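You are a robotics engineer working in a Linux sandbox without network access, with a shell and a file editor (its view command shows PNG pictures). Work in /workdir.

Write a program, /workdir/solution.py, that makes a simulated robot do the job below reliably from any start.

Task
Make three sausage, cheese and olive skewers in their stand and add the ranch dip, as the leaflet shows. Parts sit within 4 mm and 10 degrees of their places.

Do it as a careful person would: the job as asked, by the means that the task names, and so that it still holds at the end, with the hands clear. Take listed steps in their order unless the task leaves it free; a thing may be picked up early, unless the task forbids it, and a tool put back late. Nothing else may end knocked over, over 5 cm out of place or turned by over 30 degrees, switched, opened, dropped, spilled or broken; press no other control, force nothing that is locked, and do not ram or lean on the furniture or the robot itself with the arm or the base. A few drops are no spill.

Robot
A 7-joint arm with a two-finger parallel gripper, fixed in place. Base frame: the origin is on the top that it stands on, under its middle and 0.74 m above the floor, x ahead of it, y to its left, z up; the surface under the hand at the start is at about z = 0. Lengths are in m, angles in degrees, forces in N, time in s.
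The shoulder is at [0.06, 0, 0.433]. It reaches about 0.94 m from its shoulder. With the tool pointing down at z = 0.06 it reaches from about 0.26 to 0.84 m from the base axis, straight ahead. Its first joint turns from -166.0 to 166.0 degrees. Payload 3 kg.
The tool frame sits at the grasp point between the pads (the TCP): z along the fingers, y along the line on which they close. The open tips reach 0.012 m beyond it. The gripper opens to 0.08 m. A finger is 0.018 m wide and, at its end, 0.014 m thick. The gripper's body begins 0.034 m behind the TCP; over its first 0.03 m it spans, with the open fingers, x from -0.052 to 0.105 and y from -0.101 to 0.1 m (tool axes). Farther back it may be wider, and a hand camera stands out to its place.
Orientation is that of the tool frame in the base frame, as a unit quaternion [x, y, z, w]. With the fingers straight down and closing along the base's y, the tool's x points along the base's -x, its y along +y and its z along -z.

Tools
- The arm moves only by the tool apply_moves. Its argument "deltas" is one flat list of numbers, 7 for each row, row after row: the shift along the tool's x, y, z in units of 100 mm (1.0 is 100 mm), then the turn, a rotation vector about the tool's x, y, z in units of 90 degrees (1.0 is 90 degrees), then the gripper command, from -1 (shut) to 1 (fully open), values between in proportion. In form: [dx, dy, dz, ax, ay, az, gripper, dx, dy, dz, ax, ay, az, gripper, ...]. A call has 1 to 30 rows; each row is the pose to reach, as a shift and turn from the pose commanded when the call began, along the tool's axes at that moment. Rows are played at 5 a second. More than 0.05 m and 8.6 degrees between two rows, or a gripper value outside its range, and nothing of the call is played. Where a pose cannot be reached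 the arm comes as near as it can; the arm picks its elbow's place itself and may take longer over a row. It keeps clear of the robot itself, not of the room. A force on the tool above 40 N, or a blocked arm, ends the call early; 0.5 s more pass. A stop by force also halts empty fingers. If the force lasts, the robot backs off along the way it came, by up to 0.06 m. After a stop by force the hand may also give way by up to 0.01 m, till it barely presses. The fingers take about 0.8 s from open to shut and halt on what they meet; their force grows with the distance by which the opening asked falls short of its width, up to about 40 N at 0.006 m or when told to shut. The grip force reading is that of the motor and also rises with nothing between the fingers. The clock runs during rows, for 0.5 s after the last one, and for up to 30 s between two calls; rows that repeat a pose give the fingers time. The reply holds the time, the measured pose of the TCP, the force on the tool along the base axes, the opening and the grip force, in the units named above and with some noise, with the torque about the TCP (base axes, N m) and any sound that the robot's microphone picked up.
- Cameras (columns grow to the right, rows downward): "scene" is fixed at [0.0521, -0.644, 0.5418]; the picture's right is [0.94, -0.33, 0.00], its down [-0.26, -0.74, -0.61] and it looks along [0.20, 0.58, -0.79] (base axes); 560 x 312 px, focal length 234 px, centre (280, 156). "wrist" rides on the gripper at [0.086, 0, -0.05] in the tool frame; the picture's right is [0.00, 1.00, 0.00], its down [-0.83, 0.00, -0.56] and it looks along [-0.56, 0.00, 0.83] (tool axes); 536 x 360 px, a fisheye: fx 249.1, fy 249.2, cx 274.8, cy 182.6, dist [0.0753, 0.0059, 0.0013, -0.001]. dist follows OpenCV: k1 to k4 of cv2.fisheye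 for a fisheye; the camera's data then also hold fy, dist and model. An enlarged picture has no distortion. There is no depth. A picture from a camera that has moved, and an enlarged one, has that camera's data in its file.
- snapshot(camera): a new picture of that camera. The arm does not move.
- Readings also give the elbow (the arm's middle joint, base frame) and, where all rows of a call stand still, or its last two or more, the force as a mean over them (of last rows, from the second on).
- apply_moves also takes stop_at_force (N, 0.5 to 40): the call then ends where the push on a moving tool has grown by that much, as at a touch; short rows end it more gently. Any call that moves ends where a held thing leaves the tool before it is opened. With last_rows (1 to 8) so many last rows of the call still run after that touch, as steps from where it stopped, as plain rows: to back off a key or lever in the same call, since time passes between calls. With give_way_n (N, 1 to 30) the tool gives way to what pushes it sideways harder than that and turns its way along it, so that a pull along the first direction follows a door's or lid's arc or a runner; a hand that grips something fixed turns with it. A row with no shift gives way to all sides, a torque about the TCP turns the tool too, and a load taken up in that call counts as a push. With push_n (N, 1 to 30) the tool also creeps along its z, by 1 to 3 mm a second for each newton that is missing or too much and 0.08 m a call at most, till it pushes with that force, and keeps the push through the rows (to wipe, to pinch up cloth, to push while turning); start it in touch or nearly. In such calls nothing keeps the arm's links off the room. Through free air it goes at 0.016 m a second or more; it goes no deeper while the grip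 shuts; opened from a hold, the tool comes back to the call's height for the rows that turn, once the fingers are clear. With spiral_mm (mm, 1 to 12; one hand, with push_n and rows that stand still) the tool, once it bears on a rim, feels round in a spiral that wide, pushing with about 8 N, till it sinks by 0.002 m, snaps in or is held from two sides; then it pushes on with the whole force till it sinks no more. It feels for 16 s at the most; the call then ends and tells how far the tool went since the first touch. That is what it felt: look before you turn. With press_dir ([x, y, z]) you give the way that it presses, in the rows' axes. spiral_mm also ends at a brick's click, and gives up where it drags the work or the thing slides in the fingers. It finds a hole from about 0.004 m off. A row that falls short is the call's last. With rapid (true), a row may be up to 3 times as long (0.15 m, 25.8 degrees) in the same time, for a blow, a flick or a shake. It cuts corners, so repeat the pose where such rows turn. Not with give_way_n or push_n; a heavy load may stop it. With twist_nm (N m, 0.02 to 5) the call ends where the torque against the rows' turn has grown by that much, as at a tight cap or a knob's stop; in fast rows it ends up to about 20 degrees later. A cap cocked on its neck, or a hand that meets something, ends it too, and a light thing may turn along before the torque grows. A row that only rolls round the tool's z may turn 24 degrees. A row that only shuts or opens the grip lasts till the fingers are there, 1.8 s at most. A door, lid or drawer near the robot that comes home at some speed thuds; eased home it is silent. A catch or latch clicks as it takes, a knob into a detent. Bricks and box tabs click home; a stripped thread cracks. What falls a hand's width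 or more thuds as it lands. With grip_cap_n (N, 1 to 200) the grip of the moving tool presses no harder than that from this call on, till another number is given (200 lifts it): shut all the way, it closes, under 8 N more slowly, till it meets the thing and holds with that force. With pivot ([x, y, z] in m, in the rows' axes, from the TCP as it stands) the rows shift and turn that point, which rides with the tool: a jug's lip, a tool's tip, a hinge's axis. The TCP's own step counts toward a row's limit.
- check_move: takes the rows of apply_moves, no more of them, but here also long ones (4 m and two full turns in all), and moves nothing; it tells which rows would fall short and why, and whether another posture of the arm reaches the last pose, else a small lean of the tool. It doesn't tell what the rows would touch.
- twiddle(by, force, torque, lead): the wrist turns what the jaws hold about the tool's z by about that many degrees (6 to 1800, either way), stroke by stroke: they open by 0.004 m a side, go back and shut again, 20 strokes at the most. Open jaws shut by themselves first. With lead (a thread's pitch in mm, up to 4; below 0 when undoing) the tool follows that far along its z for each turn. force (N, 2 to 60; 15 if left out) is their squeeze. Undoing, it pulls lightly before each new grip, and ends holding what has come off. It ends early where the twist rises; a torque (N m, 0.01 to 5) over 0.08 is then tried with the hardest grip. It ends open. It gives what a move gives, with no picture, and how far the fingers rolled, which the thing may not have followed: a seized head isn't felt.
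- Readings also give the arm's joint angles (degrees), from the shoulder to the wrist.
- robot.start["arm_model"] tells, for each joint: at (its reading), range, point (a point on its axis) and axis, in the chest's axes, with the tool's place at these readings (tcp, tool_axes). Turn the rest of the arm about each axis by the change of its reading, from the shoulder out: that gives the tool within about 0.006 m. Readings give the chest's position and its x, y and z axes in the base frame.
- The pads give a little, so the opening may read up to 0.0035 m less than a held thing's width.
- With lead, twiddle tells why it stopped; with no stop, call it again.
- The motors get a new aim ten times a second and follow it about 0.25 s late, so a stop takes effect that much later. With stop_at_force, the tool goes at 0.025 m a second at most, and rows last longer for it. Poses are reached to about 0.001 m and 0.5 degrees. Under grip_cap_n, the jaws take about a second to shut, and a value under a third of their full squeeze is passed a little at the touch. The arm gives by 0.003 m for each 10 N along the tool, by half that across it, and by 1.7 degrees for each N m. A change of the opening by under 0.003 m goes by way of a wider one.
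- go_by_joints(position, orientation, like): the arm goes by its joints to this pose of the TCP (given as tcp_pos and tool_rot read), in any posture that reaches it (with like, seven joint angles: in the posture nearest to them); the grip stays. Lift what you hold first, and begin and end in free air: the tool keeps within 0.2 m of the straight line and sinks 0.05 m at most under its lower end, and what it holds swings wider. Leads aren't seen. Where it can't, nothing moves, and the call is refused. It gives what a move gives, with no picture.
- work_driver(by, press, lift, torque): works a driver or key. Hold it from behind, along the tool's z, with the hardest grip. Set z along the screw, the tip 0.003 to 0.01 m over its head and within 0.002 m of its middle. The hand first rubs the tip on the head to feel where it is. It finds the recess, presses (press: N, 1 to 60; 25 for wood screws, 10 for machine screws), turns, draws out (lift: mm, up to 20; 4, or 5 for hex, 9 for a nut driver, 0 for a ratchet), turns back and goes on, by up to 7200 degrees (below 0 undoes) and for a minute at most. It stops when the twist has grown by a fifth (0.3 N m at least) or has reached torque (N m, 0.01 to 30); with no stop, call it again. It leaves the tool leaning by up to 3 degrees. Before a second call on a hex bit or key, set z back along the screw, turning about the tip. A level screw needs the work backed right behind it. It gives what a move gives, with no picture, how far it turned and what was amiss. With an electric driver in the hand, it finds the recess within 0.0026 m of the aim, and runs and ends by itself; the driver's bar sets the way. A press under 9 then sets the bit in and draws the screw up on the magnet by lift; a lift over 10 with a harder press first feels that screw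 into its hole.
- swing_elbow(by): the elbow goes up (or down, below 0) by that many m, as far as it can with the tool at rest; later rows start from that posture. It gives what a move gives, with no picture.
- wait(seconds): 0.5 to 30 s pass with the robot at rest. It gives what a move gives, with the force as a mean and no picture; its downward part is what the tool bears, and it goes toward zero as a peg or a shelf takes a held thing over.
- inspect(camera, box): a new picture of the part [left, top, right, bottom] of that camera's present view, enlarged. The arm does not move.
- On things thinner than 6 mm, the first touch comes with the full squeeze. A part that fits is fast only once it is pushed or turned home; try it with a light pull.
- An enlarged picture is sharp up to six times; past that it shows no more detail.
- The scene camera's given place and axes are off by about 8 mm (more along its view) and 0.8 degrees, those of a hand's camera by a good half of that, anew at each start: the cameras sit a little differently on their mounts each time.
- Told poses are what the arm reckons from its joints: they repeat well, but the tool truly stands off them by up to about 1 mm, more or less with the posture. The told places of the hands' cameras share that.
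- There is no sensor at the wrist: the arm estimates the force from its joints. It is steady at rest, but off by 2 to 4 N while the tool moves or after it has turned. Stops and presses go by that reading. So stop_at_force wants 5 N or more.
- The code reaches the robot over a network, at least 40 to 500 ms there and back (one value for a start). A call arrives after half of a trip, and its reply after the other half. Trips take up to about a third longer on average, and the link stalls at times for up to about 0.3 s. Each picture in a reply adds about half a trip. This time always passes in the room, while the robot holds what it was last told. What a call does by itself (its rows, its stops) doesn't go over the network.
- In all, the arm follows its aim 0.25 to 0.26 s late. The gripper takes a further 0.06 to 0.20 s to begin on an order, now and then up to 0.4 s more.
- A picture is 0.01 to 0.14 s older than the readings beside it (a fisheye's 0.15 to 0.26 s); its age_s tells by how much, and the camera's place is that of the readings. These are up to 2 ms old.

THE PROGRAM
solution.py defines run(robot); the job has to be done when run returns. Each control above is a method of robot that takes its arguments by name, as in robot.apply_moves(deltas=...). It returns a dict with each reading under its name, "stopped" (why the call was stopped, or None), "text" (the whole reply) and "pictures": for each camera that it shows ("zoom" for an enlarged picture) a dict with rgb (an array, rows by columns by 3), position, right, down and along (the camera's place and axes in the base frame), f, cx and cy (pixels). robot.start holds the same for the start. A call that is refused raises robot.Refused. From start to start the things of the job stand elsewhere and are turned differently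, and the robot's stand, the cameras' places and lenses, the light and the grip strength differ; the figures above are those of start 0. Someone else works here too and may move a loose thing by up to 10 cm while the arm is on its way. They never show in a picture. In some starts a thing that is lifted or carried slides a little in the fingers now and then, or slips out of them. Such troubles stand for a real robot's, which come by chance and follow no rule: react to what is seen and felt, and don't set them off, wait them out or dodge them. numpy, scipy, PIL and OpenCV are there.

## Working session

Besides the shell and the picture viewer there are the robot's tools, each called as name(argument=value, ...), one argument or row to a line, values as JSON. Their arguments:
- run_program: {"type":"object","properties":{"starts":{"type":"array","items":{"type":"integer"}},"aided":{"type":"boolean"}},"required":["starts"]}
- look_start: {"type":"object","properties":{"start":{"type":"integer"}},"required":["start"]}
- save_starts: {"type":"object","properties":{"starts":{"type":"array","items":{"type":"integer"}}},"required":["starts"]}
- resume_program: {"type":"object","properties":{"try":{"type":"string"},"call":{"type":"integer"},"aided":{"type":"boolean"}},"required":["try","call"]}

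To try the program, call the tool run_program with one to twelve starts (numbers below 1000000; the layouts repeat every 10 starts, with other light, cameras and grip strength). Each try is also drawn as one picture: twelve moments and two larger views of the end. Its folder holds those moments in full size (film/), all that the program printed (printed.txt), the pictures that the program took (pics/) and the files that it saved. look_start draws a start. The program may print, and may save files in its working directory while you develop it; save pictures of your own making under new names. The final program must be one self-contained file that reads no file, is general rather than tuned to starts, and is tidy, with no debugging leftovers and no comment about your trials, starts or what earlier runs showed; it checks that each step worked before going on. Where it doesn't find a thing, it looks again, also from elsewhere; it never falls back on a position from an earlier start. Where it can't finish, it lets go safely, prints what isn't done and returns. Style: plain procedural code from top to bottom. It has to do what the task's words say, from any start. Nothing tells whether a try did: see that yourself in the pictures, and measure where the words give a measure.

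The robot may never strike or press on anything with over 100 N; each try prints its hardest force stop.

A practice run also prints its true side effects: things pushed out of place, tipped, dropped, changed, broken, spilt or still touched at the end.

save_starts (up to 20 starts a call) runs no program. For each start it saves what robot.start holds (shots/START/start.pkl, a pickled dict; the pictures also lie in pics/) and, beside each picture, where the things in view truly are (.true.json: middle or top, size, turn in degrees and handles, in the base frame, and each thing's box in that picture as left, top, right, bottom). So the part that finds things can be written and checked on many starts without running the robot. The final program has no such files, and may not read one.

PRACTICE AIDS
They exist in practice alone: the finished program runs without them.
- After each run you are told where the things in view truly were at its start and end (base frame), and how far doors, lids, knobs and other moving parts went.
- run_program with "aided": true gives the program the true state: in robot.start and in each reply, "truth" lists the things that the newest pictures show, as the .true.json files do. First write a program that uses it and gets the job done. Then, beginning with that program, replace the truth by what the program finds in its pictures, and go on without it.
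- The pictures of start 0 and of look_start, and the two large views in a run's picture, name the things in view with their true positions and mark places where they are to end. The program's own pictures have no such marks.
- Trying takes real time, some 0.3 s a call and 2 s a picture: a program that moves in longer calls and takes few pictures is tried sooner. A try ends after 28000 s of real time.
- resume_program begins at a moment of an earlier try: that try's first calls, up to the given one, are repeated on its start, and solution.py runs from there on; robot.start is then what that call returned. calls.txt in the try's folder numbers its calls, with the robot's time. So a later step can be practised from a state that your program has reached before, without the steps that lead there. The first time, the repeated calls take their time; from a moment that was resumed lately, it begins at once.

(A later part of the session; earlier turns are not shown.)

```bash
cd /workdir && wc -l src/*.py && cat src/a_head.py src/b_shapes.py
```

```text
  183 src/a_head.py
   82 src/b_shapes.py
  305 src/c_vision.py
  268 src/d_motion.py
  403 src/e_look.py
  478 src/f_task.py
 1719 total
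"""Make three sausage, cheese and olive skewers in their stand and add the ranch dip.

The hand camera surveys the table and is calibrated on the stand. Then, in the leaflet's order,
the picks go into the sockets, the sausage, cheese and olives go onto the picks and the pot goes
into the recess. Every thing is measured where it lies, again in the fingers and again in its place.

Lengths are in metres and angles in degrees. A pose is a pair (position, 3 x 3 axes).
"""
from itertools import islice, product
from types import SimpleNamespace

import cv2
import numpy as np
from scipy import ndimage
from scipy.optimize import least_squares
from scipy.spatial.distance import cdist
from scipy.spatial.transform import Rotation

UP = np.array([0.0, 0.0, 1.0])
SHOULDER = np.array([0.06, 0.0, 0.433])
ROBOT_BASE = [((-0.19, -0.14, 0.078), (0.152, 0.20, 0.10)), ((-0.10, -0.10, 0.0), (0.135, 0.10, 0.45))]
HAND = [((-0.022, -0.102, -0.10), (0.022, 0.102, -0.0344)), ((-0.053, -0.017, -0.085), (-0.02, 0.017, -0.044)),
        ((0.083, -0.014, -0.08), (0.098, 0.014, -0.046)), ((0.072, -0.014, -0.083), (0.108, 0.014, -0.056)),
        ((0.02, -0.014, -0.10), (0.09, 0.014, -0.07)), ((-0.068, -0.092, -0.14), (0.046, 0.046, -0.095)),
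        ((-0.05, -0.05, -0.27), (0.05, 0.05, -0.14))]
GENTLE_GRIP, FULL_GRIP = 15, 200
TOUCH_FORCE = 6
WRIST_FLIP = 85
PINCH = np.array([0.0, 0.0, 0.003])
PICK_TILTS = (-48, 42)
PECKS = [(0, 0), (0, 0), (0, 0.001), (0, -0.001), (0.001, 0), (-0.001, 0), (0, 0.002), (0, -0.002)]

SIZE = {"stand": (0.24, 0.08, 0.03), "rest": (0.12, 0.04, 0.025), "pick": (0.0035, 0.0035, 0.105),
        "sausage": (0.03, 0.03, 0.016), "cheese": (0.02, 0.02, 0.02), "olive": (0.021, 0.021, 0.024),
        "pot": (0.05, 0.05, 0.04)}
FOOD = ("sausage", "cheese", "olive")
ORDER = ("pick",) + FOOD + ("pot",)
SOCKETS = (-0.085, -0.03, 0.025)
SOCKET_DEPTH = 0.022
RECESS, RECESS_RADIUS, RECESS_DEPTH = 0.083, 0.024, 0.022
REST_HOLES = (-0.04, 0.0, 0.04)
REST_DEPTH = 0.02
LEAN_LENGTH = 0.063
PICK_ENDS = np.outer((-0.5, 0.5), UP * SIZE["pick"][2])
PLATE_HEIGHT = 0.007
CLUTTER_HEIGHT = 0.055
LEAFLET_LEAN = np.radians(63)

CELL = 0.0025
MAP_HALF = 0.92

arm = SimpleNamespace()
world = SimpleNamespace()


class Trouble(Exception):
    """A step did not work; the text says why."""


# ---------------------------------------------------------------- geometry

def unit(v):
    return v / (np.linalg.norm(v, axis=-1, keepdims=True) + 1e-12)


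def turn(vector):
    return Rotation.from_rotvec(np.asarray(vector, float), degrees=True).as_matrix()


def turn_onto(a, b):
    """The smallest turn that takes direction a to direction b."""
    axis = np.cross(a, b)
    return turn(unit(axis) * np.degrees(np.arctan2(np.linalg.norm(axis), a @ b)))


def angle_between(a, b):
    return np.degrees(np.arccos(np.clip(unit(a) @ unit(b), -1, 1)))


def wrap(angle, middle=0.0, period=360.0):
    return (angle - middle + period / 2) % period - period / 2 + middle


def heading(v):
    return np.degrees(np.arctan2(v[1], v[0]))


def level(angle):
    return np.array([np.cos(np.radians(angle)), np.sin(np.radians(angle)), 0.0])


def apart(a, b):
    return np.hypot(a[0] - b[0], a[1] - b[1])


def chain(a, b):
    return a[0] + a[1] @ b[0], a[1] @ b[1]


def undo(a):
    return -a[1].T @ a[0], a[1].T


def carry(pose, points):
    return np.asarray(points, float) @ pose[1].T + pose[0]


def shifted(pose, by):
    return pose[0] + by, pose[1]


def upright(position, yaw=0.0):
    return np.array(position, float), turn(UP * yaw)


def backed(pose, by):
    """The pose moved back along its own z."""
    return pose[0] - by * pose[1][:, 2], pose[1]


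def upended(pose):
    return pose[0], pose[1] @ turn([0, 180, 0])


def turn_vector(a, b):
    """The turn from pose a to pose b, about a's axes."""
    return Rotation.from_matrix(a[1].T @ b[1]).as_rotvec(degrees=True)


def between(a, b, share):
    return a[0] + share * (b[0] - a[0]), a[1] @ turn(share * turn_vector(a, b))


def tool_axes(yaw, tilt=0.0, roll=0.0):
    """Fingers down and the camera looking along yaw; a positive tilt raises the camera's side."""
    return Rotation.from_euler("ZXY", [yaw, roll, tilt + 180], degrees=True).as_matrix()


def to_polar(pose):
    """Azimuth, radius and height about the shoulder's axis, then yaw against the azimuth, tilt and roll."""
    yaw, roll, tilt = Rotation.from_matrix(pose[1]).as_euler("ZXY", degrees=True)
    azimuth = heading(pose[0] - SHOULDER)
    return np.array([azimuth, apart(pose[0], SHOULDER), pose[0][2], wrap(yaw - azimuth, 45), wrap(tilt - 180), roll])


def from_polar(polar):
    azimuth, radius, z, yaw, tilt, roll = polar
    return np.r_[SHOULDER[:2], z] + radius * level(azimuth), tool_axes(azimuth + yaw, tilt, roll)


def box_corners(low, high):
    return np.array([[x, y, z] for x in (low[0], high[0]) for y in (low[1], high[1]) for z in (low[2], high[2])])


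def box_skin(low, high, spacing):
    """Points on the faces of a box."""
    lines = [np.linspace(a, b, int(np.ceil((b - a) / spacing)) + 1) for a, b in zip(low, high)]
    points = np.stack(np.meshgrid(*lines), -1).reshape(-1, 3)
    return points[(np.isclose(points, low) | np.isclose(points, high)).any(1)]


def box_distances(points, boxes):
    """For each box, the distance to the nearest of the points; below zero where one is inside."""
    low, high = np.array(boxes, np.float32).transpose(1, 2, 0)[..., None]
    points = np.ascontiguousarray(points.T, np.float32)[:, None]
    out = np.maximum(low - points, points - high)
    deepest, outside = out.max(0).min(1, initial=1.0), np.sqrt((np.maximum(out, 0) ** 2).sum(0).min(1, initial=1.0))
    return np.where(deepest < 0, deepest, outside)


def finger_boxes(gap):
    boxes = []
    for inner, outer, top, bottom, half in ((0, 0.014, -0.006, 0.0115, 0.009), (0.007, 0.019, -0.014, -0.006, 0.01),
                                            (0.010, 0.0245, -0.034, -0.014, 0.0105)):
        boxes.append(((-half, gap / 2 + inner, top), (half, gap / 2 + outer, bottom)))
        boxes.append(((-half, -gap / 2 - outer, top), (half, -gap / 2 - inner, bottom)))
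    return boxes


def finger_tips(opening):
    return np.vstack([box_corners(*box) for box in finger_boxes(opening)[:2]])


# ---------------------------------------------------------------- shapes
# A shape is a table of edge samples: point, tangent, the two faces' normals, sharpness and weight.
# A negative weight marks where no edge should be.

def samples(points, tangents, face_a, face_b, sharp):
    columns = [np.broadcast_to(np.asarray(v, float), points.shape) for v in (points, tangents, face_a, face_b)]
    return np.column_stack(columns + [np.full(len(points), float(sharp)), np.ones(len(points))])


def circle(count):
    a = np.arange(count) * 2 * np.pi / count
    return np.c_[np.cos(a), np.sin(a), 0 * a], np.c_[-np.sin(a), np.cos(a), 0 * a]


def rim(centre, radius, normal=UP, count=24):
    out, along = circle(count)
    return samples(np.asarray(centre) + radius * out, along, normal, normal, True)


def revolved(profile, spacing, count=48):
    """A convex body of revolution from its (radius, z) corners, listed upward."""
    out, along = circle(count)
    profile = np.array(profile, float)
    slopes = unit(np.diff(profile, axis=0))
    normals = [np.array([0.0, -1.0])] + [np.array([dz, -dr]) for dr, dz in slopes] + [np.array([0.0, 1.0])]
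    parts = []
    for k, (radius, z) in enumerate(profile):
        below, above = normals[k], normals[k + 1]
        parts.append(samples(radius * out + z * UP, along, below[0] * out + below[1] * UP,
                             above[0] * out + above[1] * UP, below @ above < 0.75))
    for k, (dr, dz) in enumerate(slopes):
        steps = int(np.ceil(np.linalg.norm(profile[k + 1] - profile[k]) / spacing))
        sides = [dz * (out + side * np.pi / count * along) - dr * UP for side in (-1, 1)]
        for share in (np.arange(steps) + 0.5) / steps:
            radius, z = profile[k] + share * (profile[k + 1] - profile[k])
            parts.append(samples(radius * out + z * UP, dr * out + dz * UP, sides[0], sides[1], False))
    return np.vstack(parts)


def block(size, spacing, rounding=0.0):
    inner, eye, parts = np.array(size) / 2 - rounding, np.eye(3), []
    for k in range(3):
        steps = int(np.ceil(size[k] / spacing))
        line = np.outer((np.arange(steps) + 0.5) / steps - 0.5, eye[k] * 2 * inner[k])
        for a, b in [(i * eye[k - 1], j * eye[k - 2]) for i in (-1, 1) for j in (-1, 1)]:
            for arc in ((0, 15, 30), (30, 45, 60), (60, 75, 90)) if rounding else ((0, 45, 90),):
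                face_a, out, face_b = (level(angle) @ [a, b, UP] for angle in arc)
                parts.append(samples(line + (a + b) * inner + rounding * out, eye[k], face_a, face_b, arc[1] == 45))
    return np.vstack(parts)


def hole_rims(kind, radius):
    return [rim(side * UP * SIZE[kind][2] / 2, radius, side * UP) for side in (-1, 1)]


def make_shapes():
    sockets = [rim((x, 0, 0.015), radius, count=20) for x in SOCKETS for radius in (0.005, 0.0021)]
    olive = [(0.0068, -0.012), (0.0094, -0.007), (0.0104, 0.0), (0.0094, 0.007), (0.0068, 0.012)]
    pot, out = [(0.0212, -0.02), (0.0246, 0.0192), (0.0243, 0.0199), (0.0236, 0.0202)], circle(48)[0]
    pick = revolved([(0.00105, -0.0525), (0.00175, -0.051), (0.00175, 0.0445), (0.0005, 0.0525)], 0.001, 32)
    beyond = np.vstack([revolved([(radius, low), (radius, high)], 0.001, 32) for radius, low, high in
                        ((0.00175, 0.049, 0.061), (0.00175, -0.061, -0.053), (0.001, -0.059, -0.053))])
    beyond = beyond[beyond[:, 12] == 0] * np.r_[np.ones(13), -0.7]
    return {
        "stand": np.vstack([block(SIZE["stand"], 0.005), rim((RECESS, 0, 0.015), RECESS_RADIUS, count=40)] + sockets),
        "socket": np.vstack([rim((0, 0, 0), 0.005, count=40), rim((0, 0, 0), 0.0021, count=40)]),
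        "recess": rim((0, 0, 0), RECESS_RADIUS, count=80),
        "rest": block(SIZE["rest"], 0.004),
        "pick": pick,
        "tip": pick[pick[:, 2] > 0.008],
        "ends": np.vstack([pick[abs(pick[:, 2]) > 0.04], beyond]),
        "hole": rim((0, 0, 0), 0.00245, count=40),
        "sausage": np.vstack([revolved([(0.015, -0.008), (0.015, 0.008)], 0.002)] + hole_rims("sausage", 0.0035)),
        "cheese": np.vstack([block(SIZE["cheese"], 0.002, 0.0006)] + hole_rims("cheese", 0.00245)),
        "olive": np.vstack([revolved(olive, 0.0015)] + hole_rims("olive", 0.0035)),
        "pot": np.vstack([revolved(pot, 0.002), rim(UP * 0.019, 0.0227, 0.3 * UP + out, 48), rim(UP * 0.0133, 0.0221, 0.3 * UP - out, 48)]),
    }


SHAPES = make_shapes()
```

```bash
cd /workdir && cat src/d_motion.py
```

```text
# ---------------------------------------------------------------- room to move
# A thing has a kind, a pose and a base: the stand or the rest that it sits in, or None.

def make_skins():
    skins = {kind: SHAPES[kind][::3, :3] for kind in FOOD + ("pot",)}
    skins.update({kind: box_skin(-np.array(SIZE[kind]) / 2, np.array(SIZE[kind]) / 2, 0.008) for kind in ("stand", "rest")})
    skins["pick"] = np.vstack([circle(4)[0] * (0.003 + 0.025 * z) + z * UP for z in np.linspace(-0.0525, 0.0525, 22)])
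    return skins


SKINS = make_skins()
HAND_SKIN = np.vstack([box_skin(low, high, 0.02) for low, high in HAND])


def corners(kind, pose, margin=0.0):
    half = np.array(SIZE[kind]) / 2 + margin
    return carry(pose, box_corners(-half, half))


def obstacles(*without):
    return np.vstack([np.zeros((0, 3))] + [carry(thing.pose, SKINS[thing.kind]) for thing in world.things
                                          if all(thing is not other for other in (arm.load, *without))])


def wrist_centre(pose):
    flange = backed(pose, 0.21)[0]
    inward = SHOULDER - flange
    return flange + 0.088 * unit(inward - (inward @ pose[1][:, 2]) * pose[1][:, 2])


def reach_margin(pose):
    """How far the wrist is from being too near to the shoulder or too far from it."""
    stretch = np.linalg.norm(wrist_centre(pose) - SHOULDER)
    return min(stretch - 0.21, 0.70 - stretch)


def gaps(pose, opening, points, loaded=False):
    """Distances from each part of the hand, and from its load if asked, to the points and to the room."""
    points = points[np.linalg.norm(points - backed(pose, 0.08)[0], axis=1) < 0.22]
    found = list(box_distances(carry(undo(pose), points), HAND + finger_boxes(opening)))
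    body, tips = carry(pose, HAND_SKIN), carry(pose, finger_tips(opening))
    if loaded:
        load, half = chain(pose, arm.held), np.array(SIZE[arm.load.kind]) / 2
        found += list(box_distances(carry(undo(load), points), [(-half, half)]))
        tips = np.vstack([tips, corners(arm.load.kind, load)])
        found.append(tips[:, 2].min() - PLATE_HEIGHT)
    found += list(box_distances(np.vstack([body, tips]), ROBOT_BASE))
    body = np.vstack([body, wrist_centre(pose) + box_corners([-0.05] * 3, [0.05] * 3)])
    every = np.vstack([body, tips])
    return np.array(found + [
        body[:, 2].min() - PLATE_HEIGHT,
        np.maximum(wall_distance(tips, "flat"), 4 * (tips[:, 2] - PLATE_HEIGHT)).min(),
        np.maximum(wall_distance(every, "low"), every[:, 2] - CLUTTER_HEIGHT).min(),
        (wall_distance(every) * np.sin(LEAFLET_LEAN) + every[:, 2] * np.cos(LEAFLET_LEAN)).min() - 0.004,
        max((wall_distance(every) + 0.1 * every[:, 2]).min() / 3 + 0.01, 0.008)])


def strain(poses, opening, points):
    """How awkward these poses of one orientation are; infinite where the hand does not fit or reach."""
    _, _, _, yaw, tilt, roll = to_polar(poses[0])
    margin, least = min(reach_margin(pose) for pose in poses), 1.0
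    if abs(yaw - 45) > 152 or margin < 0:
        return np.inf
    for pose in poses:
        least = np.minimum(least, gaps(pose, opening, points))
        if least.min() < 0.002:
            return np.inf
    return 3 * np.exp(-least / 0.005).sum() + 2 * np.exp(-margin / 0.012) + 0.5 * ((yaw - 30) / 150) ** 4 + (np.hypot(tilt, roll) / 40) ** 2


# ---------------------------------------------------------------- the arm's posture

def read_model(start):
    model, chest = start["arm_model"], (np.array(start["chest position"]), np.transpose(start["chest axes"]))
    arm.pivots, arm.axes, arm.at = carry(chest, model["point"]), unit(model["axis"] @ chest[1].T), np.array(model["at"])
    position, axes = chain(chest, (np.array(model["tcp"]), np.transpose(model["tool_axes"])))
    arm.tool_at = position, Rotation.from_matrix(axes).as_matrix()
    arm.limits = np.transpose(model["range"]) + [[3], [-2]]
    arm.limits[:, 4] = -WRIST_FLIP, WRIST_FLIP


def forward(joints):
    """The tool's pose at these joint angles, and how it moves with each of them."""
    pose, pivots, axes = (np.zeros(3), np.eye(3)), [], []
    for pivot, axis, spin in zip(arm.pivots, arm.axes, turn(arm.axes * (joints - arm.at)[:, None])):
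        pivots.append(carry(pose, pivot))
        axes.append(pose[1] @ axis)
        pose = chain(pose, (pivot - spin @ pivot, spin))
    pose = chain(pose, arm.tool_at)
    return pose, np.hstack([np.cross(axes, pose[0] - pivots), axes]).T


def follow(joints, path):
    """The joint angles after the path, the joints moving the least; None if one nears its end or the wrist flips."""
    low, high = np.minimum(arm.limits[0], joints - 0.5), np.maximum(arm.limits[1], joints + 0.5)
    pose, rates = forward(joints)
    for goal in path:
        for _ in range(40):
            miss = np.r_[goal[0] - pose[0], np.radians(pose[1] @ turn_vector(pose, goal))]
            size = np.linalg.norm(miss)
            if size < 0.002:
                break
            joints = joints + np.degrees(rates.T @ np.linalg.solve(rates @ rates.T + 1e-4 * np.eye(6), miss / max(1, size / 0.07)))
            pose, rates = forward(joints)
        if size >= 0.002 or (joints < low).any() or (joints > high).any():
            return None
    return joints


def natural(*path):
    """The joint angles after the path when the arm comes to it from a posture with the elbow up, or None."""
    azimuth, _, _, yaw, _, _ = to_polar(path[0])
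    return follow(np.array([azimuth, 15, 0, 130, 0, 45, -yaw]), path)


# ---------------------------------------------------------------- moving

def note(reply):
    arm.pose = np.array(reply["tcp_pos"], float), Rotation.from_quat(reply["tool_rot"]).as_matrix()
    arm.gap, arm.joints = reply["finger_gap"], np.array(reply["joint angles"], float)
    return reply["stopped"]


def check_load(stopped):
    if arm.load and (arm.gap < 0.4 * SIZE[arm.load.kind][0] or "left the tool" in (stopped or "")):
        thing, arm.load = arm.load, None
        thing.pose, thing.failures = upright(np.r_[chain(arm.pose, arm.held)[0][:2], 0.01]), -1
        raise Trouble(f"the {thing.kind} left the fingers")


def rows_for(poses):
    rows, last = [], np.zeros(3)
    for pose in poses:
        vector = turn_vector(arm.aim, pose)
        last = min(vector, vector - 360 * unit(vector), key=lambda v: np.linalg.norm(v - last))
        rows += [*(10 * (pose[0] - arm.aim[0]) @ arm.aim[1]), *(last / 90), arm.opening / 0.04 - 1]
    return [float(value) for value in rows]


def play(poses, **options):
    """One call through these poses; gives why it was stopped, or None."""
    stopped = note(arm.robot.apply_moves(deltas=rows_for(poses), grip_cap_n=arm.squeeze, **options))
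    astray = np.linalg.norm(arm.pose[0] - poses[-1][0]) > 0.003 or np.linalg.norm(turn_vector(arm.pose, poses[-1])) > 1.5
    arm.aim = arm.pose if stopped or astray else between(poses[-1], arm.pose, 0.3)
    check_load(stopped)
    return stopped


def glide(path, step=0.04, **options):
    """Follow the poses with a soft start and stop, by about step in a row."""
    path = [arm.aim] + path
    lengths = [max(np.linalg.norm(b[0] - a[0]) / step, np.linalg.norm(turn_vector(a, b)) / 7, 1e-6) for a, b in zip(path, path[1:])]
    marks = np.r_[0, np.cumsum(lengths)]
    calls = int(np.ceil(marks[-1] / 25))
    for call in range(calls):
        count = int(np.ceil(marks[-1] / calls)) + 2
        speeds = np.minimum(np.minimum(np.arange(count) + 1, count - np.arange(count)) / 3, 1)
        places = np.interp((call + np.cumsum(speeds) / speeds.sum()) * marks[-1] / calls, marks, np.arange(len(path)))
        poses = [between(path[k], path[k + 1], place - k) for place in places for k in [min(int(place), len(path) - 2)]]
        stopped = play(poses + poses[-1:], **options)
        if stopped:
            return stopped
    return None


def go(*path, step=0.02, **options):
    stopped = glide(list(path), step, **options)
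    if stopped or np.linalg.norm(arm.pose[0] - path[-1][0]) > 0.008:
        raise Trouble(f"the hand did not get where it should ({stopped or 'out of reach'})")


def settle(pose, point):
    """Go to the pose, then take out the sideways miss that the arm's friction leaves at this point of the tool."""
    go(pose, step=0.01)
    for _ in range(3):
        miss = carry(pose, point) - carry(arm.pose, point)
        if np.hypot(*miss[:2]) < 0.0005:
            break
        play([shifted(arm.aim, 0.7 * miss)] * 2)


def feel(pose, step=0.002):
    """Creep to the pose; tells whether something is in the way, which it is where the hand is stopped twice at one place."""
    last = None
    for _ in range(5):
        if not glide([pose], step, stop_at_force=TOUCH_FORCE):
            return False
        if last is not None and np.linalg.norm(arm.pose[0] - last) < 0.001:
            break
        last, step = arm.pose[0], min(step, 0.0015)
    return True


def grip(opening):
    arm.opening = min(opening, 0.08)
    for _ in range(3):
        if not play([arm.aim] * 3):
            return


def reachable(path):
    every = int(np.ceil(len(path) / 29))
    return "fall short" not in arm.robot.check_move(deltas=rows_for(path[-2::-every][::-1] + path[-1:]))["text"]


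def is_clear(path):
    """Whether the hand and its load keep their distance along the path, or as much of it as they have at its ends."""
    points, opening, loaded = obstacles(), max(arm.gap, arm.opening), arm.load is not None
    first, last = (gaps(pose, opening, points, loaded) for pose in (arm.aim, path[-1]))
    needed = np.r_[np.minimum(np.minimum(first, last) - 0.003, 0.018)[:-1], 0]
    return all((gaps(pose, opening, points, loaded) >= needed).all() for pose in path[1::2] + path[::2])


def holds_pot():
    return arm.load is not None and arm.load.kind == "pot"


def routes(goal):
    """Ways up, round the robot and down to the goal, the lowest first."""
    start, end = to_polar(arm.aim), to_polar(goal)
    for rise in (0, 0.02, 0.04, 0.07, 0.1, 0.14, 0.19, 0.25):
        for pull, slant in ((0, 1), (0.4, 1), (0.4, 0), (0.8, 1), (0.8, 0)):
            stops = [start, start.copy(), end.copy(), end]
            for stop in stops[1:3]:
                stop[1] += pull * (0.4 - stop[1])
                stop[2] = max(start[2], end[2]) + rise
                stop[4:] *= 1 if holds_pot() else slant
            path = []
            for a, b in zip(stops, stops[1:]):
                count = int(np.ceil(np.abs((b - a) / (3, 0.02, 0.02, 8, 6, 6)).max()))
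                path += [from_polar(a + (b - a) * (k + 1) / count) for k in range(count)]
            yield path + [goal]


def travel(goal, then=()):
    """Go to the goal if there is a way to it and the arm can go on through the further poses."""
    if natural(goal, *then) is None:
        return False
    ways = (path for path in routes(goal) if is_clear(path) and follow(arm.joints, path + list(then)) is not None)
    for path in islice(ways, 4):
        if reachable(path + list(then)):
            stopped = glide(path, 0.025 if arm.load else 0.04)
            if stopped and "blocked" not in stopped:
                raise Trouble(f"the hand was stopped on its way ({stopped})")
            return not stopped and np.linalg.norm(arm.pose[0] - goal[0]) < 0.008
    return False


def straighten(beyond):
    """Where a joint has drifted more than this from the natural posture, go back to that, as near to here as is clear."""
    for rise in (0, 0.03, 0.06, 0.1, 0.15, 0.2):
        polar = to_polar(arm.aim)
        goal = from_polar(polar + (0, min(8 * rise, 1) * (0.4 - polar[1]), rise, 0, 0, 0))
        joints = natural(goal)
        if joints is None:
            continue
        if rise == 0 and abs(joints - arm.joints).max() < beyond:
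            return
        path = [forward(arm.joints + share * (joints - arm.joints))[0] for share in np.linspace(0, 1, 25)]
        if is_clear(path) and not (holds_pot() and max(angle_between(pose[1] @ arm.held[1][:, 2], UP) for pose in path) > 8):
            orientation = Rotation.from_matrix(goal[1]).as_quat()
            try:
                stopped = note(arm.robot.go_by_joints(position=goal[0].tolist(), orientation=orientation.tolist(), like=joints.tolist()))
            except arm.robot.Refused:
                continue
            arm.aim = arm.pose
            check_load(stopped)
            return
```

```bash
cd /workdir && sed -n 1,330p src/f_task.py
```

```text
# ---------------------------------------------------------------- taking and placing

def placings(thing, held):
    """Ways to put a thing so held in a free place, as (cost, place, tool pose); food may be let go above its seat."""
    kind, points, opening = thing.kind, obstacles(thing), SIZE[thing.kind][0] + 0.01
    tip = seat("pick", 0)[0][2] + SIZE["pick"][2] / 2
    most = tip - 0.004 - seat(kind, 0)[0][2] - SIZE[kind][2] / 2 if kind in FOOD else 0.0
    for place in free_places(kind):
        found = []
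        for yaw in range(0, 360, 90 if kind == "cheese" else 15):
            for flip in (0, 180) if kind in FOOD else (0,):
                pose = chain(chain(seat(kind, place), (np.zeros(3), turn(UP * yaw) @ turn([flip, 0, 0]))), undo(held))
                if pose[1][2, 2] > 0 or kind == "pick" and not PICK_TILTS[0] < to_polar(pose)[4] < PICK_TILTS[1]:
                    continue
                low, drop = -0.001, most
                while drop - low > 0.001:
                    middle = max((low + drop) / 2, 0)
                    low, drop = (low, middle) if gaps(shifted(pose, UP * middle), opening, points).min() > 0.003 else (middle, drop)
                cost = strain([shifted(pose, UP * (drop + rise)) for rise in (0, 0.025, 0.05)], opening, points)
                if cost < np.inf:
                    found.append((cost + drop / 0.02, place, shifted(pose, UP * drop)))
        yield from islice((way for way in sorted(found, key=lambda way: way[0]) if natural(way[2]) is not None), 6)


def has_fallen(thing):
    return thing.kind == "pick" and thing.base is None


def above_floor(pose, opening):
    """The tool's pose, raised where its finger tips would be below the table, a plate or a block."""
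    tips = carry(pose, finger_tips(opening))
    return shifted(pose, UP * max(0, max(floor_height(tip) - tip[2] for tip in tips)))


def grasp_pose(thing, yaw, tilt, shy):
    """The tool's pose for a grasp; shy keeps the finger tips that much higher, or nearer to a pick's point."""
    axes, (width, _, height) = tool_axes(yaw, tilt), SIZE[thing.kind]
    if thing.kind == "pick":
        shaft, hole = carry(thing.pose, UP * np.c_[[height / 2 - 0.022 + shy, (REST_DEPTH - height) / 2]])
        if has_fallen(thing):
            return above_floor((shaft - axes @ PINCH, axes), 0)
        return shaft + ((hole - shaft) @ axes[:, 1]) * axes[:, 1] - axes @ PINCH, axes
    reach = (finger_tips(0) @ axes[2]).min()
    if standing(thing.pose):
        tips, aside = (0.027 if thing.kind == "pot" else 0.005) - height / 2, 0.0
    else:
        tips, aside = 0.003 - width / 2, -0.003
    centre = thing.pose[0] + aside * level(yaw) - 0.005 * axes[:, 2]
    return np.r_[centre[:2], thing.pose[0][2] + tips + shy - reach], axes


def opening_for(thing, yaw):
    if has_fallen(thing):
        return 0.013 + 0.02 * abs(thing.pose[1][:, 2] @ level(yaw + 90))
    return np.ptp(carry(thing.pose, SKINS[thing.kind]) @ level(yaw + 90)) + (0.02 if thing.base else 0.012)


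def fallen_strain(thing, way, points):
    """How awkward and how shallow this grasp of a fallen pick is; infinite where it cannot be made."""
    pose, axis = grasp_pose(thing, *way), thing.pose[1][:, 2]
    depth = ((thing.pose[0] - carry(pose, finger_tips(0))) @ unit(UP - axis[2] * axis)).max()
    if depth < (0.0005 if abs(way[1]) < 20 else 0.004):
        return np.inf
    cost = strain([shifted(backed(pose, back), UP * 0.003) for back in (0, 0.025, 0.05)], opening_for(thing, way[0]), points)
    cost += (1 + abs(way[1]) / 8) * (depth < 0.004) + abs(wrap(way[0] - heading(axis), period=180)) / 3
    return cost if cost < np.inf and natural(pose) is not None else np.inf


def leaning_poses(thing):
    """Poses of a pick that leans on an edge of the stand or the rest, point up, as (cost of grasping it there, pose)."""
    points, found = obstacles(thing), []
    for block in (world.stand, world.rest):
        (length, width, height), others = SIZE[block.kind], obstacles(thing, block)
        slope = np.degrees(np.arcsin(height / LEAN_LENGTH))
        edges = [(x, -side * width / 2, 90 * side) for x in np.arange(0.015 - length / 2, length / 2, 0.03) for side in (-1, 1)]
        for x, y, inward in edges + [(-length / 2, 0, 0), (length / 2, 0, 180)]:
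            edge = chain(block.pose, upright((x, y, height / 2 + 0.002), inward))
            pose = backed((edge[0], edge[1] @ turn([0, 90 - slope, 0])), LEAN_LENGTH - SIZE["pick"][2] / 2)
            shaft = carry(pose, SKINS["pick"])
            if min(cdist(shaft, others).min(), *(wall_distance(shaft, name).min() for name in world.maps)) > 0.008:
                leaning = SimpleNamespace(kind="pick", pose=pose, base=None)
                found.append((min(fallen_strain(leaning, (heading(pose[1][:, 2]), tilt, 0.002), points) for tilt in (25, 35)), pose))
    return sorted((way for way in found if way[0] < np.inf), key=lambda way: way[0])


def leanings(thing, held, poses):
    """Ways to bring a pick so held to one of these leaning poses, as (cost, tool pose)."""
    points, ways = obstacles(thing), []
    for later, leaning in poses:
        for flip in (0, 180):
            pose = chain(chain(leaning, upright((0, 0, 0), flip)), undo(held))
            raised = above_floor(pose, 0)
            if pose[1][2, 2] < 0 and raised[0][2] < pose[0][2] + 0.004:
                ways.append((later + strain([shifted(raised, UP * rise) for rise in (0.003, 0.04)], 0.014, points), raised))
    return (way for way in sorted(ways, key=lambda way: way[0]) if way[0] < np.inf and natural(way[1]) is not None)


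def held_after(thing, grasp):
    """How the thing will sit in the fingers after this grasp: between the pads, and turned flat against them."""
    position, axes = chain(undo(grasp), thing.pose)
    pinch = position - (position @ axes[:, 2]) * axes[:, 2] if thing.kind == "pick" else position
    reach = (position - pinch) @ axes[:, 2]
    if thing.kind != "cheese":
        sideways = unit(np.cross(axes[:, 2], np.cross([0, 1, 0], axes[:, 2])))
        axes = np.column_stack([np.cross(sideways, axes[:, 2]), sideways, axes[:, 2]])
    nearest = np.argmax(abs(axes[1]))
    if thing.kind != "cheese" or abs(axes[1, nearest]) > 0.99:
        axes = turn_onto(axes[:, nearest] * np.sign(axes[1, nearest]), np.array([0.0, 1.0, 0.0])) @ axes
    return pinch * (1, 0, 1) + reach * axes[:, 2], axes


def fallen_grasps(thing):
    """Ways to grasp a fallen pick, best first: those that lead on to a socket, then to an edge, then to the table."""
    points, poses, ranked = obstacles(thing), leaning_poses(thing)[:10], []
    yaws = heading(thing.pose[1][:, 2]) + np.add.outer((0, 180), (0, 15, -15, 30, -30)).ravel()
    ways = product(yaws, (-25, -12, 0, 12, 25, 35, 45), (0.002, -0.01, -0.025, -0.045, -0.06))
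    for cost, way in sorted((fallen_strain(thing, way, points), way) for way in ways)[:40]:
        if cost < np.inf:
            held = held_after(thing, grasp_pose(thing, *way))
            ahead = next(placings(thing, held), None) or (8 + next(leanings(thing, held, poses), (20,))[0],)
            ranked.append((cost + ahead[0], way))
    return [way for _, way in sorted(ranked)]


def grasps(thing):
    """Ways to grasp the thing as (yaw, tilt, shy), best first, counting how well it can then be put in its place."""
    kind, points, ways, ahead = thing.kind, obstacles(thing), [], {}
    if standing(thing.pose):
        own, turns, tilts = heading(thing.pose[1][:, 0]), range(0, 360, 15), (0, 10, -10, 20, -20, 30, 40)
    else:
        own, turns, tilts = heading(thing.pose[1][:, 2]), (0, 180, -15, 15, 165, 195), (-26, -22, -17, -10)
    for turned in turns:
        askew = abs(wrap(turned, period=90)) if kind == "cheese" or not standing(thing.pose) else 0
        for tilt in tilts:
            for shy in (0, 0.004):
                way = own + turned, tilt, shy
                pose = grasp_pose(thing, *way)
                cost = strain([backed(pose, back) for back in (0, 0.025, 0.05)], opening_for(thing, way[0]), points)
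                if cost < np.inf:
                    ways.append((cost + 400 * shy + (4 + askew / 30 if askew else 0), way))
                    if cost < 1:
                        break
    ranked = []
    for cost, way in islice((found for found in sorted(ways) if natural(grasp_pose(thing, *found[1])) is not None), 40):
        key = way[1:] + (round(way[0] - own) % 90 if kind == "cheese" else 0,)
        if key not in ahead and standing(thing.pose):
            held = chain(undo(grasp_pose(thing, *way)), upright(thing.pose[0], own))
            ahead[key] = next(placings(thing, held), (np.inf,))[0]
        ranked.append((cost + ahead.get(key, way[1] / 3), way))
    return [way for cost, way in sorted(ranked) if cost < np.inf]


def measure_again(thing):
    """Measure the thing once more, from just above it; tells whether it is still there."""
    kind, pose = thing.kind, thing.pose
    view = pick_picture(pose) if thing.base else picture(corners(kind, pose, 0.004))
    if thing.base:
        pose, _ = fit_pick(pose, thing.views + [view])
    elif kind != "pick":
        pose, _ = fit(SHAPES[kind], pose, thing.views + [view], (0.001, 0.001, 0.002), turn_doubts(kind, pose, 2))
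    pose, support = fit(SHAPES["tip" if thing.base else kind], pose, [view], (0.0007, 0.0007, 0))
    thing.pose, thing.views = pose if support > 0.25 else thing.pose, []
    return support > 0.25


def take(thing):
    """Grasp a thing that has just been measured, and lift it."""
    kind = thing.kind
    for way in fallen_grasps(thing) if has_fallen(thing) else grasps(thing):
        arm.opening = min(opening_for(thing, way[0]), 0.08)
        if travel(backed(grasp_pose(thing, *way), 0.05), [grasp_pose(thing, *way)]):
            break
    else:
        raise Trouble(f"there is no room to grasp the {kind}")
    if not measure_again(thing):
        raise Trouble(f"the {kind} is not where it was")
    grasp = grasp_pose(thing, *way)
    go(backed(grasp, 0.04), step=0.006)
    feel(shifted(grasp, UP * 0.003 * has_fallen(thing)), 0.004)
    if has_fallen(thing):
        feel(shifted(grasp, UP * -0.0008), 0.0005)
    if np.linalg.norm(arm.pose[0] - grasp[0]) > 0.004:
        go(backed(grasp, 0.05))
        raise Trouble(f"the hand met something on its way down to the {kind}")
    width, arm.squeeze = arm.opening, FULL_GRIP if kind == "pick" else GENTLE_GRIP
    grip(0)
    if not 0.4 * SIZE[kind][0] < arm.gap < 1.5 * SIZE[kind][0]:
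        grip(width)
        go(backed(grasp, 0.05))
        raise Trouble(f"the fingers missed the {kind}")
    arm.load, arm.held, thing.base = thing, held_after(thing, arm.pose), None
    if kind == "pick":
        go(shifted(arm.aim, UP * 0.045), step=0.008)
    else:
        go(backed(shifted(grasp, UP * 0.003), 0.04), step=0.012)
    measure_held()


def aligned(position):
    """The tool's pose, turned the least, that holds the load upright at this position; cheese is square with the stand."""
    axes = arm.aim[1] @ arm.held[1]
    fix = turn_onto(axes[:, 2] * np.sign(axes[2, 2]), UP)
    if arm.load.kind == "cheese":
        fix = turn(UP * wrap(heading(world.stand.pose[1][:, 0]) - heading(fix @ axes[:, 0]), period=90)) @ fix
    return position - fix @ arm.aim[1] @ arm.held[0], fix @ arm.aim[1]


def lower_end():
    """The middle of the load's lower end, in the tool's frame."""
    side = np.sign((arm.aim[1] @ arm.held[1])[2, 2])
    return carry(arm.held, -side * UP * SIZE[arm.load.kind][2] / 2)


def carry_over():
    """Carry the load over a free place; gives that place and the height above the seat at which to let go."""
    kind = arm.load.kind
    for _, place, pose in placings(arm.load, arm.held):
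        middle = chain(pose, arm.held)[0]
        top = seat("pick", place)[0][2] + SIZE["pick"][2] / 2 + 0.035 if kind in FOOD else SIZE["stand"][2] + 0.025
        if travel(shifted(pose, UP * (top + SIZE[kind][2] / 2 - middle[2])), [pose]):
            if not measure_block(world.stand):
                find_block(world.stand)
                raise Trouble("the stand is not where it was")
            return place, middle[2] - seat(kind, place)[0][2]
    raise Trouble(f"there is no room to put the {kind} in its place")


def measure_opening(name, place):
    """Measure a socket or the recess closely and shift the stand to it."""
    mouth = chain(world.stand.pose, upright((place, 0, SIZE["stand"][2] / 2)))
    pose, support = fit(SHAPES[name], mouth, [hide_food(picture(carry(mouth, 1.2 * SHAPES[name][:, :3])))], (0.001, 0.001, 0))
    if support < 0.25:
        find_block(world.stand)
        raise Trouble(f"the {name} is not where it was")
    move_block(world.stand, shifted(world.stand.pose, pose[0] - mouth[0]))


def load_height(place):
    return chain(arm.pose, arm.held)[0][2] - seat(arm.load.kind, place)[0][2]


def let_go(opening):
    thing, arm.load = arm.load, None
    thing.pose = chain(arm.pose, arm.held)
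    grip(opening)
    return thing


def insert_pick():
    """Lower the pick into a socket; where it meets the stand instead, measure it anew and try close by."""
    place, _ = carry_over()
    measure_opening("socket", place)
    measure_held()
    if (arm.aim[1] @ arm.held[1])[2, 2] < 0:
        raise Trouble("the pick is held point down")
    for aside in PECKS:
        mouth = seat("pick", place)[0] + UP * SOCKET_DEPTH + turn(UP * heading(arm.aim[1][:, 1])) @ (*aside, 0)
        if not feel(aligned(mouth + UP * 0.004), 0.004):
            settle(aligned(mouth + UP * 0.004), lower_end())
            feel(shifted(arm.aim, UP * -(load_height(place) + 0.002)), 0.0015)
        if load_height(place) < SOCKET_DEPTH - 0.008:
            return place
        arm.held = backed(arm.held, load_height(place) - SOCKET_DEPTH)
        go(shifted(arm.aim, UP * 0.025), step=0.008)
        measure_held_pick((0,))
    raise Trouble("the pick did not go into the socket")


def thread():
    """Lower the food over the point of a pick and on down to its seat."""
    kind = arm.load.kind
    place, drop = carry_over()
    pick, home = placed("pick", place), aligned(seat(kind, place)[0])
    tip, views = carry(pick.pose, UP * SIZE["pick"][2] / 2), []
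    for side in (-0.03, 0.03):
        if travel((tip - home[1] @ (0.012, side, 0.058), home[1])):
            views.append(pick_picture(seat("pick", place)))
    pose, support = fit_pick(seat("pick", place), views or [pick_picture(seat("pick", place))])
    if support < 0.25:
        find_block(world.stand)
        raise Trouble("the pick could not be made out")
    pick.pose, tip = pose, carry(pose, UP * SIZE["pick"][2] / 2)
    go(shifted(aligned(tip), UP * (SIZE[kind][2] / 2 + 0.015)))
    measure_held()
    aside = (-0.0015, 0, 0, 0.0015)[arm.load.misses % 4] * level(heading(arm.aim[1][:, 1]) - 90)
    settle(aligned(tip + aside + UP * (SIZE[kind][2] / 2 + 0.004)), lower_end())
    before, home = arm.aim, aligned(seat(kind, place)[0] + UP * drop)
    if feel(shifted(before, UP * -0.015), 0.0015):
        go(shifted(before, UP * 0.02), step=0.008)
        raise Trouble(f"the {kind} did not go onto the pick")
    if not feel(shifted(home, UP * min(0.008, arm.aim[0][2] - home[0][2])), 0.003):
        feel(home)
    return place


def lower_pot():
    place, _ = carry_over()
    measure_opening("recess", place)
    measure_held()
    home = aligned(seat("pot", place)[0])
    settle(shifted(home, UP * (RECESS_DEPTH + 0.003)), lower_end())
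    feel(shifted(arm.aim, UP * -(load_height(place) + 0.0005)))
    if load_height(place) > 0.004:
        raise Trouble("the pot did not go into the recess")
    return place


def fit_seated(kind, place):
    """The pose of a thing of this kind in this place, seen from where the hand is, or None."""
    pose = seat(kind, place)
    if kind == "pick":
        pose, support = fit_pick(pose, [pick_picture(pose)])
        return pose if support > 0.33 and angle_between(pose[1][:, 2], UP) < 5 else None
    pose, support = fit(SHAPES[kind], pose, [picture(corners(kind, pose, 0.004))], (0.0015, 0.0015, 0.001), (1, 1, 6 * (kind == "cheese")))
    return pose if support > 0.28 else None


def look_at_seat(kind, place):
    look_at(seat(kind, place)[0], 0.17, wrap(to_polar(arm.aim)[3] + 70, 45), 5)
    if not measure_block(world.stand):
        find_block(world.stand)
    return fit_seated(kind, place)


def take_as_placed(thing, place, pose):
    if pose is not None:
        thing.pose, thing.base, thing.place = pose, world.stand, place
    return pose is not None
```

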